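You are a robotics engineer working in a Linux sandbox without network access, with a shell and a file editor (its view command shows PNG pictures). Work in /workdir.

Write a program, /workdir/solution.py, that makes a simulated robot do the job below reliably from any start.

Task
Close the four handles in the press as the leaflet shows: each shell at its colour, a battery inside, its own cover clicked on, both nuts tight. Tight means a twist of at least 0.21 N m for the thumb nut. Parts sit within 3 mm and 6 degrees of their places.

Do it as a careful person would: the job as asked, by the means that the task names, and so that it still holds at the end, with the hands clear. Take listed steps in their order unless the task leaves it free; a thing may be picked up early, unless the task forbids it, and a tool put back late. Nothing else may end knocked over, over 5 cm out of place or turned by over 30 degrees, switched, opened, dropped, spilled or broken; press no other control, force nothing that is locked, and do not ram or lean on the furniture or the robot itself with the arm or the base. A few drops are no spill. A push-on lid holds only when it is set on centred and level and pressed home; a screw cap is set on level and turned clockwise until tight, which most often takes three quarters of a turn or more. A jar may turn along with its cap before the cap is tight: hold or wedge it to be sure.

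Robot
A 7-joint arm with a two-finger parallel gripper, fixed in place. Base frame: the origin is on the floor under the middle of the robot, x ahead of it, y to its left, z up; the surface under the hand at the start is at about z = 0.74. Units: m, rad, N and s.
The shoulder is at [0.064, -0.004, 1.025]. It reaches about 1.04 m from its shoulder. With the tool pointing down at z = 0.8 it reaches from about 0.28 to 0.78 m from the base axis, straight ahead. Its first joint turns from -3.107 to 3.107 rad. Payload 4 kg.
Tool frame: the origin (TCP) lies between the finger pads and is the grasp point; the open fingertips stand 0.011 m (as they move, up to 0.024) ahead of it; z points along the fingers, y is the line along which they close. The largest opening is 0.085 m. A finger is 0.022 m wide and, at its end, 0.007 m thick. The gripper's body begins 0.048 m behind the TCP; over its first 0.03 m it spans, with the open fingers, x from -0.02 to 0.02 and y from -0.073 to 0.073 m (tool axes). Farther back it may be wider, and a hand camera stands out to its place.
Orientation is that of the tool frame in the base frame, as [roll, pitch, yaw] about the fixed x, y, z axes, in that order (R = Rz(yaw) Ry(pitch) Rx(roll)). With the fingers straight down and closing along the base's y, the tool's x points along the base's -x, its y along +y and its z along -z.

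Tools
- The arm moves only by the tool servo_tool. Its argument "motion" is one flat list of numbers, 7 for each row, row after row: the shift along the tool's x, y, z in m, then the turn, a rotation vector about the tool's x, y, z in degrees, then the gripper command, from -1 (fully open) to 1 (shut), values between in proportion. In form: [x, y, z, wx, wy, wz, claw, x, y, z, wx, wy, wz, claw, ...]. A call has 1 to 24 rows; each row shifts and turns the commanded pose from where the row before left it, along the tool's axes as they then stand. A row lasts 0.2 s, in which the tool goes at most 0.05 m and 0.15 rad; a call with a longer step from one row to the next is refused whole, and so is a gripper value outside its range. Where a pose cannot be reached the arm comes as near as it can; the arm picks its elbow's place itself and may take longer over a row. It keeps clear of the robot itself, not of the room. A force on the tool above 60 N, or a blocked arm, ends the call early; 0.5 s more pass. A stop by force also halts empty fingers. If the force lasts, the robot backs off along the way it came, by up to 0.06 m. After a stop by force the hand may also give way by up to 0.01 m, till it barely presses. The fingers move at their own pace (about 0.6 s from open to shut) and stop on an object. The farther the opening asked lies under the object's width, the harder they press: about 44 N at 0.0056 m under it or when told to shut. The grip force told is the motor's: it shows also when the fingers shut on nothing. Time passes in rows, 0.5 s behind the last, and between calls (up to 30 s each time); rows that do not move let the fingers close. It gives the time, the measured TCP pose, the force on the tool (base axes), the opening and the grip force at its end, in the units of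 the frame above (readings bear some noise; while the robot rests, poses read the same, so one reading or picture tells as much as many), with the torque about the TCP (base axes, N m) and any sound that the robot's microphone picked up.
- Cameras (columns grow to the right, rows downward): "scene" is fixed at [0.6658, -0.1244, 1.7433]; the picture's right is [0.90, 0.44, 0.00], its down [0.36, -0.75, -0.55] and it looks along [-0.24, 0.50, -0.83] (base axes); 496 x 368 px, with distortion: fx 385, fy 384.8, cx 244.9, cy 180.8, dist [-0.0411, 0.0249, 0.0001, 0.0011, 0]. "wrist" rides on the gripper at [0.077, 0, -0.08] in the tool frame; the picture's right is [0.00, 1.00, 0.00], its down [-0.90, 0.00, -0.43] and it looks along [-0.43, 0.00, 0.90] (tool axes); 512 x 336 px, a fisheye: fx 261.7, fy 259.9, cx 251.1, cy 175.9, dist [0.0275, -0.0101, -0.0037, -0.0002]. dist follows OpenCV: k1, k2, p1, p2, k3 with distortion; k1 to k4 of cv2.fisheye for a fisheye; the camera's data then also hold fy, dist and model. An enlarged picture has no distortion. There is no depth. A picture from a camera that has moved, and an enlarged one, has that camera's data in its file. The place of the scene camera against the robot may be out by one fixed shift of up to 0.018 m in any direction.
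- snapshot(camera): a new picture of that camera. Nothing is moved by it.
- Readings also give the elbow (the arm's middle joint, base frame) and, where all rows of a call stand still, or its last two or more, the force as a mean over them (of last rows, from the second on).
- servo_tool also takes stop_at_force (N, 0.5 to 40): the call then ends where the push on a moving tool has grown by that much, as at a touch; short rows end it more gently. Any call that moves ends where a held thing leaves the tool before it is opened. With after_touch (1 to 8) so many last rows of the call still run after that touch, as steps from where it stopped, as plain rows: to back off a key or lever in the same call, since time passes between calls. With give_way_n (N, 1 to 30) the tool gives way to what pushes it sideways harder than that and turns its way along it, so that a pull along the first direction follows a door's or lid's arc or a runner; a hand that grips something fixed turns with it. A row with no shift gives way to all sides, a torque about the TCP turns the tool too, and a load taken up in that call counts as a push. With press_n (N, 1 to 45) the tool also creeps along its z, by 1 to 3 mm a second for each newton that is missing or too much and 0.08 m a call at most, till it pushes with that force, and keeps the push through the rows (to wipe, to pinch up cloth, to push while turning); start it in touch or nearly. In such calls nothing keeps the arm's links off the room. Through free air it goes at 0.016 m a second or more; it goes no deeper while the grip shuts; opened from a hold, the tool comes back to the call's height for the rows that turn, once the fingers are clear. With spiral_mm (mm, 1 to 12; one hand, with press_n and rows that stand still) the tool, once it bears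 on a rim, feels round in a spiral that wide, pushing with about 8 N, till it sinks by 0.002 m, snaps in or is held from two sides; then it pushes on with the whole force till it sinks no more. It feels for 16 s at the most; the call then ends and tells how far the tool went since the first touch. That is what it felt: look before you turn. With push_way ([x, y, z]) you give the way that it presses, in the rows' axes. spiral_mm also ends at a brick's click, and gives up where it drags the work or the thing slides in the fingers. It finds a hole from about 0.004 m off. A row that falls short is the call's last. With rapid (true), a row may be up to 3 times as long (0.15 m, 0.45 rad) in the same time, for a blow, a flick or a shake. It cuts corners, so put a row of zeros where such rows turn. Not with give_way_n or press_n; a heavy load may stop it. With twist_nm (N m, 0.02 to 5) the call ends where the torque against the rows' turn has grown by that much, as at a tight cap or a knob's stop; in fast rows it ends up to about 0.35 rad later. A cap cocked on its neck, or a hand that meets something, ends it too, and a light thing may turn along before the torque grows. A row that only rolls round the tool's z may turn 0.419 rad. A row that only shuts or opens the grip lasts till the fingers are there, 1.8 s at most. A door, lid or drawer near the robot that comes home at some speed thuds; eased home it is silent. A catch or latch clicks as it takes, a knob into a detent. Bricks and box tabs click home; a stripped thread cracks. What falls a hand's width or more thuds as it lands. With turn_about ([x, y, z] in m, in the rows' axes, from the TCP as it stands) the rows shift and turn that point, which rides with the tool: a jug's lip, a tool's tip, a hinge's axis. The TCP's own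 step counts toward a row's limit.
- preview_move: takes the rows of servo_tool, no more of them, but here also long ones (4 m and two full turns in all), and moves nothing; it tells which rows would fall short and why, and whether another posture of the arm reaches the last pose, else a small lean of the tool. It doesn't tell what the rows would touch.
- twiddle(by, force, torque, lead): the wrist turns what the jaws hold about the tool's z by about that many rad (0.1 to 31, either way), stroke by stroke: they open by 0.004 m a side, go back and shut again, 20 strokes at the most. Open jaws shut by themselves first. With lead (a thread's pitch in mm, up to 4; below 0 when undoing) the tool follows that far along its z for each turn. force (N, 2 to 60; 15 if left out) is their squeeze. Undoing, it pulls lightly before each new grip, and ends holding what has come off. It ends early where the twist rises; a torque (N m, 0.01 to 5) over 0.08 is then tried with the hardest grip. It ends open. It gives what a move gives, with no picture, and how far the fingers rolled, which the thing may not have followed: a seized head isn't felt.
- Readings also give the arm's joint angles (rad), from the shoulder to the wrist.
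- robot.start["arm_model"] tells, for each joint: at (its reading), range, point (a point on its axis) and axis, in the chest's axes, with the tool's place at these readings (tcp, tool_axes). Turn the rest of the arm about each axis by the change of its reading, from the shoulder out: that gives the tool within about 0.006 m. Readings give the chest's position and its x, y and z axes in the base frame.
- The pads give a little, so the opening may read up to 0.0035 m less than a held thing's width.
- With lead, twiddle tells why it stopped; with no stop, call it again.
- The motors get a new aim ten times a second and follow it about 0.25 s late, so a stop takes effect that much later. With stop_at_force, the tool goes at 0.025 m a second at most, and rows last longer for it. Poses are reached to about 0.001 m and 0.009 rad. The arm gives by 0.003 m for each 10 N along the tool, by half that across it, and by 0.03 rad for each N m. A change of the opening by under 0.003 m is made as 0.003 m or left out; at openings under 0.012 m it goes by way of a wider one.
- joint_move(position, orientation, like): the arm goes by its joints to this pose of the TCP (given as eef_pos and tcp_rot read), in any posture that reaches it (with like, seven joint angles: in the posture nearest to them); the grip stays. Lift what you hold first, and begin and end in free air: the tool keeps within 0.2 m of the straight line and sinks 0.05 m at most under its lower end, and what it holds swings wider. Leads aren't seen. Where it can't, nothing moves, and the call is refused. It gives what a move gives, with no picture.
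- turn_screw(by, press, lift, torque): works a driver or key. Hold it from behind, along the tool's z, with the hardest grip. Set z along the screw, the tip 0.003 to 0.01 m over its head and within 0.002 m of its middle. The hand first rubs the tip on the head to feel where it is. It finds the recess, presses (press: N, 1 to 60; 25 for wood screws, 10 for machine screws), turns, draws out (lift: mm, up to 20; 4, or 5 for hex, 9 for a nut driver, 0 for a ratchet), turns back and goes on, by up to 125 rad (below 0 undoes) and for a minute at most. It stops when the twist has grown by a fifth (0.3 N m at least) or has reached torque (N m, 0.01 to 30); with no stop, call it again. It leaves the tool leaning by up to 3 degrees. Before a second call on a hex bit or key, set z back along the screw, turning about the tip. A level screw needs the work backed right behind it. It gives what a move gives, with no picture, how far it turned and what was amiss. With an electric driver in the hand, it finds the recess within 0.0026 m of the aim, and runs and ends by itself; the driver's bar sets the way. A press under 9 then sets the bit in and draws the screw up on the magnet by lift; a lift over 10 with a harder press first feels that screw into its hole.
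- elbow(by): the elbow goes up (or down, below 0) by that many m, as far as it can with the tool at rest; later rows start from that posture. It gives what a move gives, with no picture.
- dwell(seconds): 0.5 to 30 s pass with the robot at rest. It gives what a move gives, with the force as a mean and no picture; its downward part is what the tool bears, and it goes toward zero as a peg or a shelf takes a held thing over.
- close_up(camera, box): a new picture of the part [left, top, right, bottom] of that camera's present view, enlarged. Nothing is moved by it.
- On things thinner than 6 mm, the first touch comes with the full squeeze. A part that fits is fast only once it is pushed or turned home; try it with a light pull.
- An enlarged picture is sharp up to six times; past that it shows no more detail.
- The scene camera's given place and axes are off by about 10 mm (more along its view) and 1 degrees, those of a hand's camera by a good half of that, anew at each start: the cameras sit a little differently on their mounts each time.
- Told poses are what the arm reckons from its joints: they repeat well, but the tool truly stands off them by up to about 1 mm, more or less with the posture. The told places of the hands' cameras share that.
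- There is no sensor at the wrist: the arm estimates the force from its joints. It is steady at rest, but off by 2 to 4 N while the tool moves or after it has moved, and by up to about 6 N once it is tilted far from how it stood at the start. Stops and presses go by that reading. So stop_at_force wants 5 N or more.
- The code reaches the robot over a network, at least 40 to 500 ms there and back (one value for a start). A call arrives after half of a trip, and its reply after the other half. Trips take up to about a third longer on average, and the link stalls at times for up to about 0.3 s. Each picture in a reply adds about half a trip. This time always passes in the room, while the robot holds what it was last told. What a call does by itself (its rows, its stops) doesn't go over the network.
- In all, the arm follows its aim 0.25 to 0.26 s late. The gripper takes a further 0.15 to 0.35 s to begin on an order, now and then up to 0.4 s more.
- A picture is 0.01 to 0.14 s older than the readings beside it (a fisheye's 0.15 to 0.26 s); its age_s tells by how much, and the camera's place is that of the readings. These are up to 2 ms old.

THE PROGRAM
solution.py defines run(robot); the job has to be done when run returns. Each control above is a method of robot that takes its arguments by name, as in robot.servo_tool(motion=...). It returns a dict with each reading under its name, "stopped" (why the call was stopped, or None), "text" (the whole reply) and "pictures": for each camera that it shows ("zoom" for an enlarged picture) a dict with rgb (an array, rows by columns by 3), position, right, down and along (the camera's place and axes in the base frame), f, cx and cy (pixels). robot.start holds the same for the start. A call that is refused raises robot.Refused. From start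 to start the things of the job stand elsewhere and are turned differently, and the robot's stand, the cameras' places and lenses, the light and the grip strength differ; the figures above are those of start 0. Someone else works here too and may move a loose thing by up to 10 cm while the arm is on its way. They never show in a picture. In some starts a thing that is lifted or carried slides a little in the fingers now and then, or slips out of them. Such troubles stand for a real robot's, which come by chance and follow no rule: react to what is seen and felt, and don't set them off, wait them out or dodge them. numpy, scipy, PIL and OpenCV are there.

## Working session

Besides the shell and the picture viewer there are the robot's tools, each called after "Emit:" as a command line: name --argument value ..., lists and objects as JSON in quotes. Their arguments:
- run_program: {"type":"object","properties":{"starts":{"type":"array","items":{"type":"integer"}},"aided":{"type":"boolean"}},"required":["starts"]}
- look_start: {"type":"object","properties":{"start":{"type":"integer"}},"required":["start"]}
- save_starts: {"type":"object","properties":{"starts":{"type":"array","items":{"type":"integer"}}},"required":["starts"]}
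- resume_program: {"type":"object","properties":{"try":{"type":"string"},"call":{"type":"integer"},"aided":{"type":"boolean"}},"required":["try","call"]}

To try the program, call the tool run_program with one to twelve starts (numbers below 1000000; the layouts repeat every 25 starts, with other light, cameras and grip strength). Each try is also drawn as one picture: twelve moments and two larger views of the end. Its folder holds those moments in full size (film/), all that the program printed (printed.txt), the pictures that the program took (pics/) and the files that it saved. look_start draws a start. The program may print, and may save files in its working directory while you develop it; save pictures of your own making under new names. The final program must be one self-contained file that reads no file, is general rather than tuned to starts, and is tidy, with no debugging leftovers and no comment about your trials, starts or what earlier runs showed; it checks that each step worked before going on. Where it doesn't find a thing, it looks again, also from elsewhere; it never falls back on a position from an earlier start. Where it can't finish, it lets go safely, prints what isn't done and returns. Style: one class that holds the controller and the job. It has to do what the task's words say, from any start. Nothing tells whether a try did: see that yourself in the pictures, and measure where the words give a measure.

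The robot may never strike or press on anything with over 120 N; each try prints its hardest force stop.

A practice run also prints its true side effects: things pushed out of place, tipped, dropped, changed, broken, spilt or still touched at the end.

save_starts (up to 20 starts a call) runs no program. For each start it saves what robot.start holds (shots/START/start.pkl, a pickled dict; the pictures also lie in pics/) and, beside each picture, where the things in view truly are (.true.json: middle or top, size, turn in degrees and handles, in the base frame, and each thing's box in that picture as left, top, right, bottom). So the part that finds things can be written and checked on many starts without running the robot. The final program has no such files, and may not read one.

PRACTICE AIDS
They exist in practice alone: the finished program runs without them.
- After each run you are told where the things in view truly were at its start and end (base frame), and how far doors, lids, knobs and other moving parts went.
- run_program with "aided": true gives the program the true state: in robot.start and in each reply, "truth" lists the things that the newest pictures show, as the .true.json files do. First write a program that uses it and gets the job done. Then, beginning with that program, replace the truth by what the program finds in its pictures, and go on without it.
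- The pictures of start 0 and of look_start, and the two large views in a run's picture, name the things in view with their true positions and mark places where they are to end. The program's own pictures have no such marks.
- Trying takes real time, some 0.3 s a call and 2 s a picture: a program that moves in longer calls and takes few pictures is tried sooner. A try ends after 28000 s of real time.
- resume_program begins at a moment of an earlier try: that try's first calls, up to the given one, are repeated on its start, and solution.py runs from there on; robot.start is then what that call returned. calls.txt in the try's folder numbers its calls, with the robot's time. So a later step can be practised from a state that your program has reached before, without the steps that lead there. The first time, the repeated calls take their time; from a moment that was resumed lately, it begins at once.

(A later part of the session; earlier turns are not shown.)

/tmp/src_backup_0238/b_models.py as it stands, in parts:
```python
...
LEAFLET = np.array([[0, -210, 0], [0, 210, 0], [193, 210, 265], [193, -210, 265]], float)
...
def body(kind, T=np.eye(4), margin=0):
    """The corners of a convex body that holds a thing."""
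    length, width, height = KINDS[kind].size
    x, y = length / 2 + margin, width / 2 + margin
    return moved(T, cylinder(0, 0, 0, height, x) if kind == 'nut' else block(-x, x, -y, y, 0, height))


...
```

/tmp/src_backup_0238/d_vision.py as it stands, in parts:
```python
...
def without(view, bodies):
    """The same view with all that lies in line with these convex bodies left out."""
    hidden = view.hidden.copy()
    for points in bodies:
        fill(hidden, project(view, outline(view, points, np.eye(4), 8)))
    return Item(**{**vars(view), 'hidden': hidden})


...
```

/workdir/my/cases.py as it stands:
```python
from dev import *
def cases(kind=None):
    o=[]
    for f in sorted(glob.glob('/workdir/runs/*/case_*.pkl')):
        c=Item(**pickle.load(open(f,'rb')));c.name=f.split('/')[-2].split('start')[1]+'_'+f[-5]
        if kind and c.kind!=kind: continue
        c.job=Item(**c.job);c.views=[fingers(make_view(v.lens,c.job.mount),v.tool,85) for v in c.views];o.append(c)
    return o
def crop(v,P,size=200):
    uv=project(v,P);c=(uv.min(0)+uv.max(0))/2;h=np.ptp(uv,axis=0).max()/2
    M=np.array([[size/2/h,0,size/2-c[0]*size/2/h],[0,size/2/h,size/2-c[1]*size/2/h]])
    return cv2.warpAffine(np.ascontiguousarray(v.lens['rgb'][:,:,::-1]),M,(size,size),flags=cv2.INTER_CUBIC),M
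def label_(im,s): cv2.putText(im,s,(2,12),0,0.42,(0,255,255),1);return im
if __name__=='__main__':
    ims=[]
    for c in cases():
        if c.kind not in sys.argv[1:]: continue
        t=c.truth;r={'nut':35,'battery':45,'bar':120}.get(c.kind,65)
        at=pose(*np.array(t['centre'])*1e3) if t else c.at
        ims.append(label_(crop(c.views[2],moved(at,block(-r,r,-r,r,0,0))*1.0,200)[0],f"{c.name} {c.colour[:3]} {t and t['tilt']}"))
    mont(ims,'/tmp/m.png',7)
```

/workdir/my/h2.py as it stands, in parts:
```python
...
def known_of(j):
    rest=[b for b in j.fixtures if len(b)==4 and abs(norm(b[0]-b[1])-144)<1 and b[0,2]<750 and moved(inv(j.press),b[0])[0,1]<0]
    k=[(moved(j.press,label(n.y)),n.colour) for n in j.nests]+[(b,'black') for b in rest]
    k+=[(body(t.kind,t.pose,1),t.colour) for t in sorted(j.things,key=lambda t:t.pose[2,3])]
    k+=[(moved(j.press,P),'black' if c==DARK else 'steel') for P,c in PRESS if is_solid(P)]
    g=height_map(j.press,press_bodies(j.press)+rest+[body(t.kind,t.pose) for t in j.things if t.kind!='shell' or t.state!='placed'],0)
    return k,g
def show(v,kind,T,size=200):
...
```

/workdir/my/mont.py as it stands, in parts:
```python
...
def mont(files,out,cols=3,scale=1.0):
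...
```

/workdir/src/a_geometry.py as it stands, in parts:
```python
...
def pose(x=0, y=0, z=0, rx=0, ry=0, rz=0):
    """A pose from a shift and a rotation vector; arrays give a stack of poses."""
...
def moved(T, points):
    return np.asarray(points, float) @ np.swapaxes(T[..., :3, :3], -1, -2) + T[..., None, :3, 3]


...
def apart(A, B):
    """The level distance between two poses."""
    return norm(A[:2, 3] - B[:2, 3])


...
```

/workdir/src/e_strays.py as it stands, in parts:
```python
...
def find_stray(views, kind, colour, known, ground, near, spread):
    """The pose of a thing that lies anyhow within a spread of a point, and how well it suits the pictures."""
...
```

View /tmp/m.png

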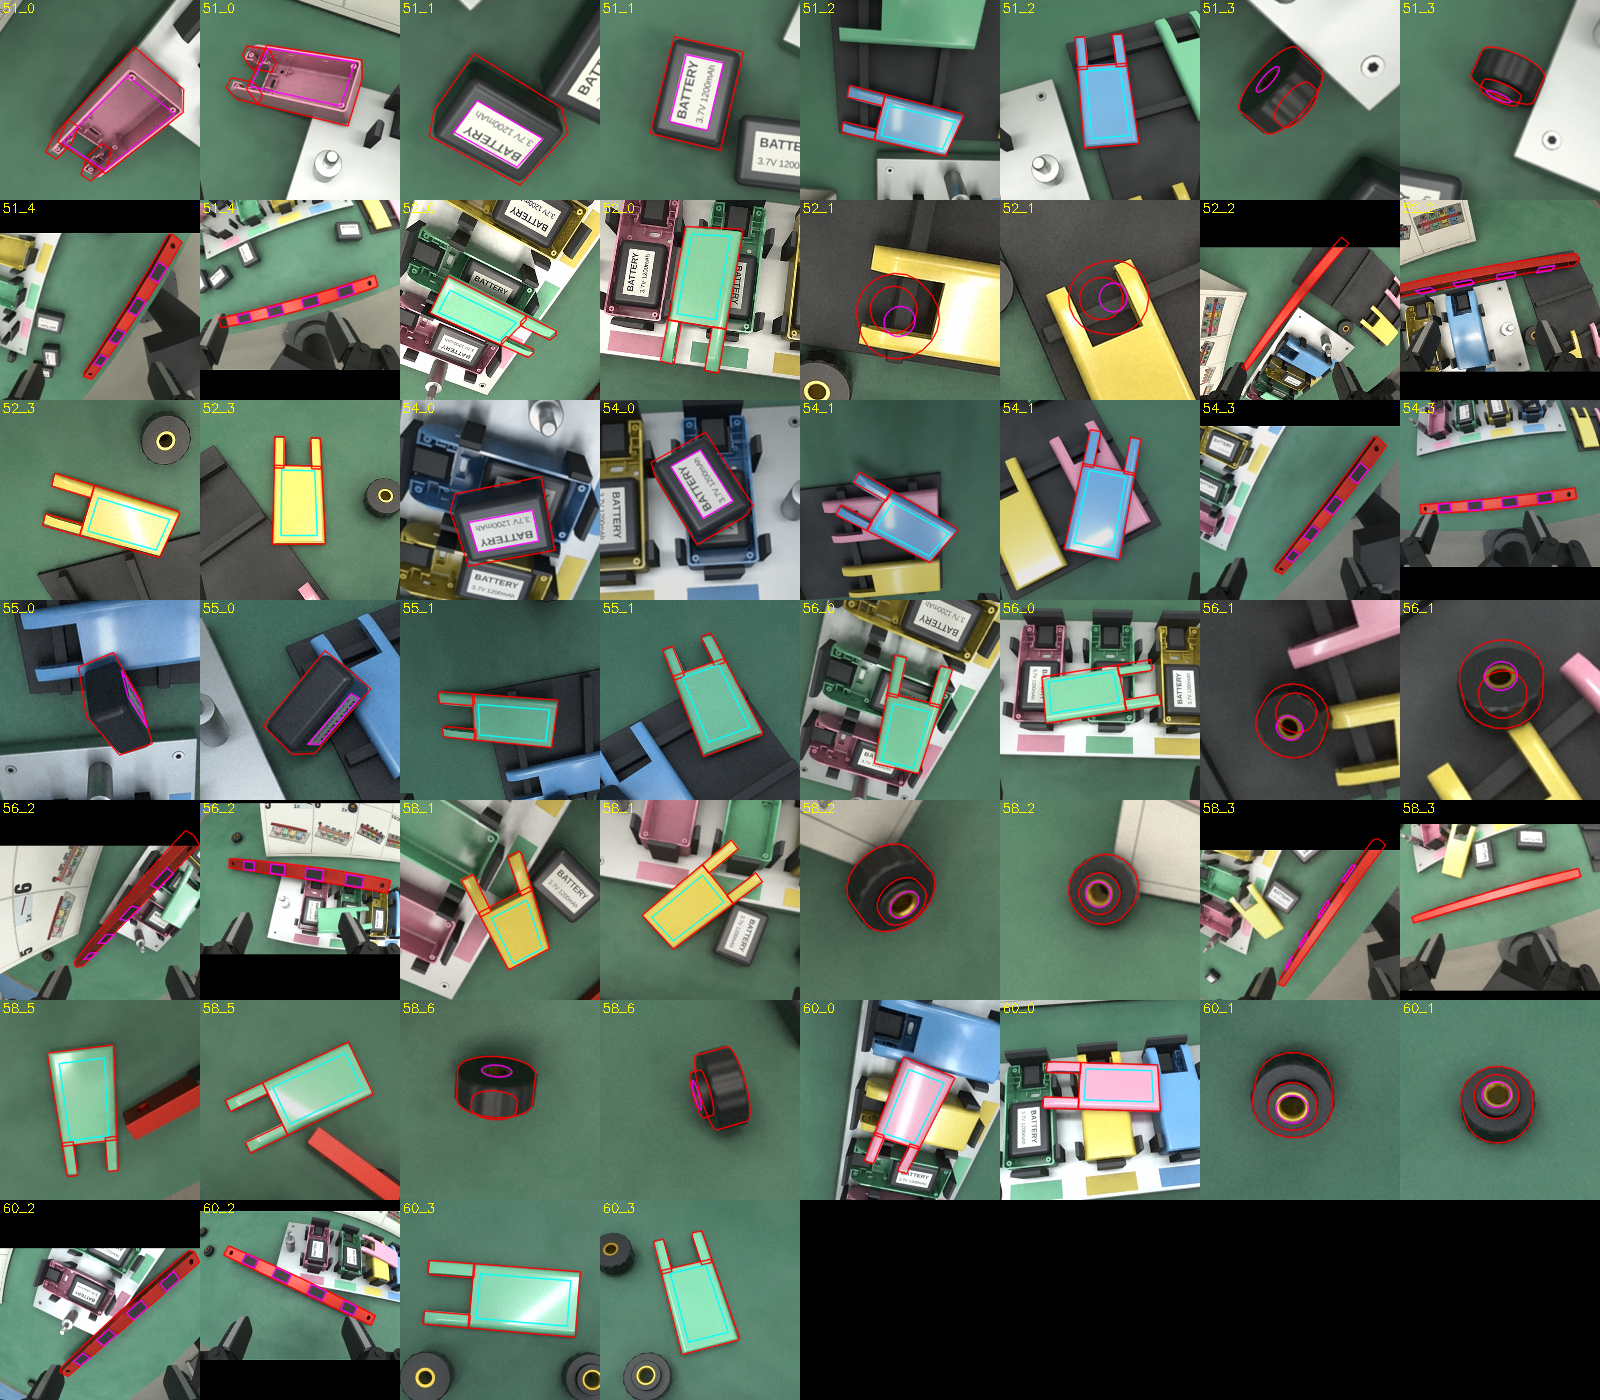

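```bash
cd /workdir/my && python3 - <<'E'
s=open('h2.py').read()
s=s.replace("k+=[(body(t.kind,t.pose,1),t.colour) for t in sorted(j.things,key=lambda t:t.pose[2,3])]","k+=[(moved(t.pose,P),t.colour) for t in sorted(j.things,key=lambda t:t.pose[2,3]) for P,look in SKETCHES[t.kind] if look=='own']")
open('h2.py','w').write(s)
E
cat > h3.py <<'E'
from h2 import *
ims=[]
for c in cases():
    if not c.name.endswith('_0') and c.name not in('52_1','54_1','55_1','56_1'): continue
    views=[without(v,[moved(c.job.leaflet,LEAFLET)]) for v in c.views]
    j=c.job
    r=find_stray(views,c.kind,c.colour,*known_of(j),c.at,30)
    l=find_stray(views[:1],c.kind,c.colour,*known_of(j),c.at,150)
    print(c.name,c.kind,'true %.2f'%r.score,r.terms,'lead %.2f'%l.score,l.terms,'off %.0f'%apart(l.pose,r.pose))
    j.things.append(Item(kind=c.kind,colour=c.colour,pose=r.pose,state='loose'))
    for kind,colour in (('nut','black'),('battery','black'),('shell','green'),('cover','yellow')):
        r=find_stray(views,kind,colour,*known_of(j),c.at,50)
        l=find_stray(views[:1],kind,colour,*known_of(j),c.at,150)
        print('      ',kind,'false %.2f'%r.score,r.terms,'lead %.2f'%l.score,l.terms)
        if kind in('nut','battery'): ims+=[label_(show(views[2],kind,r.pose),c.name+' %.2f'%r.score),label_(show(views[0],kind,l.pose),'lead %.2f'%l.score)]
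mont(ims,'/tmp/m.png',8)
E
python3 h3.py
```

```text
50_0 bar true 1.19 [0.55 0.43 0.  ] lead 0.89 [0.24 0.44 0.02] off 23
       nut false 0.27 [-0.25  0.35  0.  ] lead 0.53 [-0.01  0.36  0.  ]
       battery false 0.14 [-0.41  0.36  0.  ] lead 0.62 [-0.01  0.42  0.  ]
       shell false -0.01 [-0.37  0.24  0.  ] lead 0.16 [-0.12  0.19  0.  ]
       cover false 0.27 [-0.16  0.28  0.  ] lead 0.33 [-0.04  0.25  0.  ]
51_0 shell true 1.26 [0.67 0.4  0.  ] lead 1.14 [0.37 0.51 0.  ] off 3
       nut false 0.09 [-0.02  0.07  0.  ] lead 0.85 [-0.22  0.71  0.  ]
       battery false -0.01 [-0.18  0.12  0.  ] lead 0.88 [-0.02  0.6   0.  ]
       shell false 0.17 [-0.04  0.14  0.  ] lead 0.58 [0.11 0.31 0.  ]
       cover false 0.14 [-0.04  0.12  0.  ] lead 0.59 [-0.03  0.42  0.  ]
52_0 cover true 1.17 [0.64 0.36 0.01] lead 1.17 [0.6  0.4  0.02] off 1
       nut false 0.16 [-0.24  0.27  0.  ] lead 0.60 [-0.21  0.54  0.  ]
       battery false 0.44 [-0.12  0.37  0.  ] lead 1.34 [0.18 0.77 0.  ]
       shell false 0.02 [-0.15  0.14  0.04] lead 0.32 [-0.15  0.32  0.  ]
       cover false 0.16 [-0.15  0.21  0.  ] lead 0.88 [-0.07  0.63  0.  ]
52_1 nut true 0.65 [0.12 0.35 0.  ] lead 0.86 [0.08 0.52 0.  ] off 124
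       nut false 0.28 [-0.02  0.2   0.  ] lead 1.05 [0.14 0.61 0.  ]
       battery false 0.40 [-0.07  0.31  0.  ] lead 1.08 [-0.03  0.74  0.  ]
       shell false -0.01 [-0.3  0.2  0. ] lead 0.25 [-0.02  0.19  0.  ]
       cover false 0.40 [-0.04  0.33  0.05] lead 0.65 [-0.1  0.5  0. ]
54_0 battery true 1.19 [0.37 0.54 0.  ] lead 1.33 [0.13 0.8  0.  ] off 52
       nut false 0.26 [-0.18  0.3   0.  ] lead 0.85 [-0.03  0.59  0.  ]
       battery false 0.50 [-0.12  0.44  0.04] lead 1.31 [0.13 0.79 0.  ]
       shell false 0.15 [-0.07  0.15  0.  ] lead 0.63 [-0.01  0.43  0.  ]
       cover false 0.25 [-0.15  0.28  0.01] lead 0.87 [0.04 0.56 0.  ]
54_1 cover true 1.62 [0.79 0.55 0.  ] lead 1.88 [0.87 0.67 0.  ] off 1
       nut false 0.22 [-0.14  0.24  0.  ] lead 1.09 [0.62 0.31 0.  ]
       battery false 0.32 [-0.17  0.33  0.  ] lead 1.22 [-0.05  0.85  0.  ]
       shell false 0.07 [-0.15  0.15  0.  ] lead 0.46 [-0.14  0.4   0.  ]
       cover false 0.74 [0.07 0.46 0.02] lead 1.07 [0.04 0.69 0.02]
55_0 battery true 0.87 [0.39 0.32 0.  ] lead 1.02 [0.34 0.45 0.  ] off 26
       nut false 0.33 [0.07 0.19 0.02] lead 1.02 [0.25 0.51 0.  ]
       battery false 0.24 [-0.15  0.26  0.  ] lead 1.09 [-0.04  0.75  0.  ]
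       shell false 0.02 [-0.25  0.18  0.  ] lead 0.48 [-0.15  0.42  0.  ]
       cover false 0.11 [-0.18  0.21  0.01] lead 0.66 [0.01 0.43 0.  ]
55_1 cover true 1.69 [0.89 0.53 0.  ] lead 2.06 [0.95 0.74 0.  ] off 0
       nut false 0.24 [-0.09  0.22  0.01] lead 1.48 [0.84 0.43 0.  ]
       battery false 0.23 [-0.08  0.21  0.01] lead 1.32 [-0.03  0.9   0.  ]
       shell false -0.09 [-0.35  0.17  0.  ] lead 0.02 [0.02 0.   0.  ]
       cover false 0.13 [-0.19  0.21  0.  ] lead 0.66 [-0.11  0.51  0.  ]
56_0 cover true 1.31 [0.78 0.35 0.01] lead 1.49 [0.81 0.45 0.  ] off 1
       nut false 0.14 [-0.3  0.3  0. ] lead 0.71 [-0.2   0.61  0.  ]
       battery false 0.34 [-0.18  0.4   0.08] lead 1.02 [0.09 0.64 0.03]
       shell false 0.15 [-0.09  0.16  0.01] lead 0.28 [0.06 0.15 0.  ]
       cover false 0.25 [-0.15  0.26  0.  ] lead 0.92 [-0.08  0.66  0.  ]
56_1 nut true 0.97 [0.66 0.2  0.  ] lead 1.71 [1.12 0.4  0.  ] off 8
       nut false 0.93 [0.82 0.08 0.  ] lead 1.51 [0.84 0.45 0.  ]
       battery false 0.78 [0.61 0.16 0.08] lead 1.76 [0.39 0.92 0.  ]
       shell false -0.14 [-0.14  0.    0.  ] lead 0.17 [-0.06  0.15  0.  ]
       cover false 0.73 [0.15 0.4  0.02] lead 1.09 [0.15 0.62 0.  ]
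57_0 cover true 0.14 [-0.2   0.22  0.  ] lead 0.62 [-0.13  0.5   0.  ] off 21
       nut false 0.49 [0.36 0.14 0.07] lead 1.73 [0.84 0.59 0.  ]
       battery false 0.52 [0.38 0.11 0.02] lead 2.15 [0.72 0.95 0.  ]
       shell false -0.16 [-0.43  0.18  0.  ] lead 0.27 [0.02 0.17 0.01]
       cover false 0.16 [-0.2   0.24  0.  ] lead 0.51 [-0.07  0.39  0.  ]
58_0 battery true 1.51 [0.64 0.58 0.  ] lead 1.79 [0.68 0.74 0.  ] off 3
       nut false -0.09 [-0.45  0.25  0.01] lead 0.94 [0.06 0.58 0.  ]
       battery false 0.01 [-0.43  0.37  0.1 ] lead 1.08 [0.11 0.64 0.  ]
       shell false -0.52 [-0.59  0.06  0.02] lead 0.01 [0.01 0.   0.  ]
       cover false -0.16 [-0.33  0.11  0.  ] lead 0.34 [-0.17  0.34  0.  ]
60_0 cover true 1.27 [0.69 0.39 0.  ] lead 1.18 [0.62 0.38 0.  ] off 1
       nut false 0.07 [-0.25  0.22  0.01] lead 0.59 [-0.01  0.4   0.  ]
       battery false 0.25 [-0.1   0.32  0.12] lead 0.89 [0.06 0.55 0.  ]
       shell false 0.27 [-0.    0.18  0.  ] lead 0.35 [-0.05  0.27  0.  ]
       cover false 0.24 [-0.18  0.28  0.  ] lead 0.61 [-0.05  0.44  0.  ]
```

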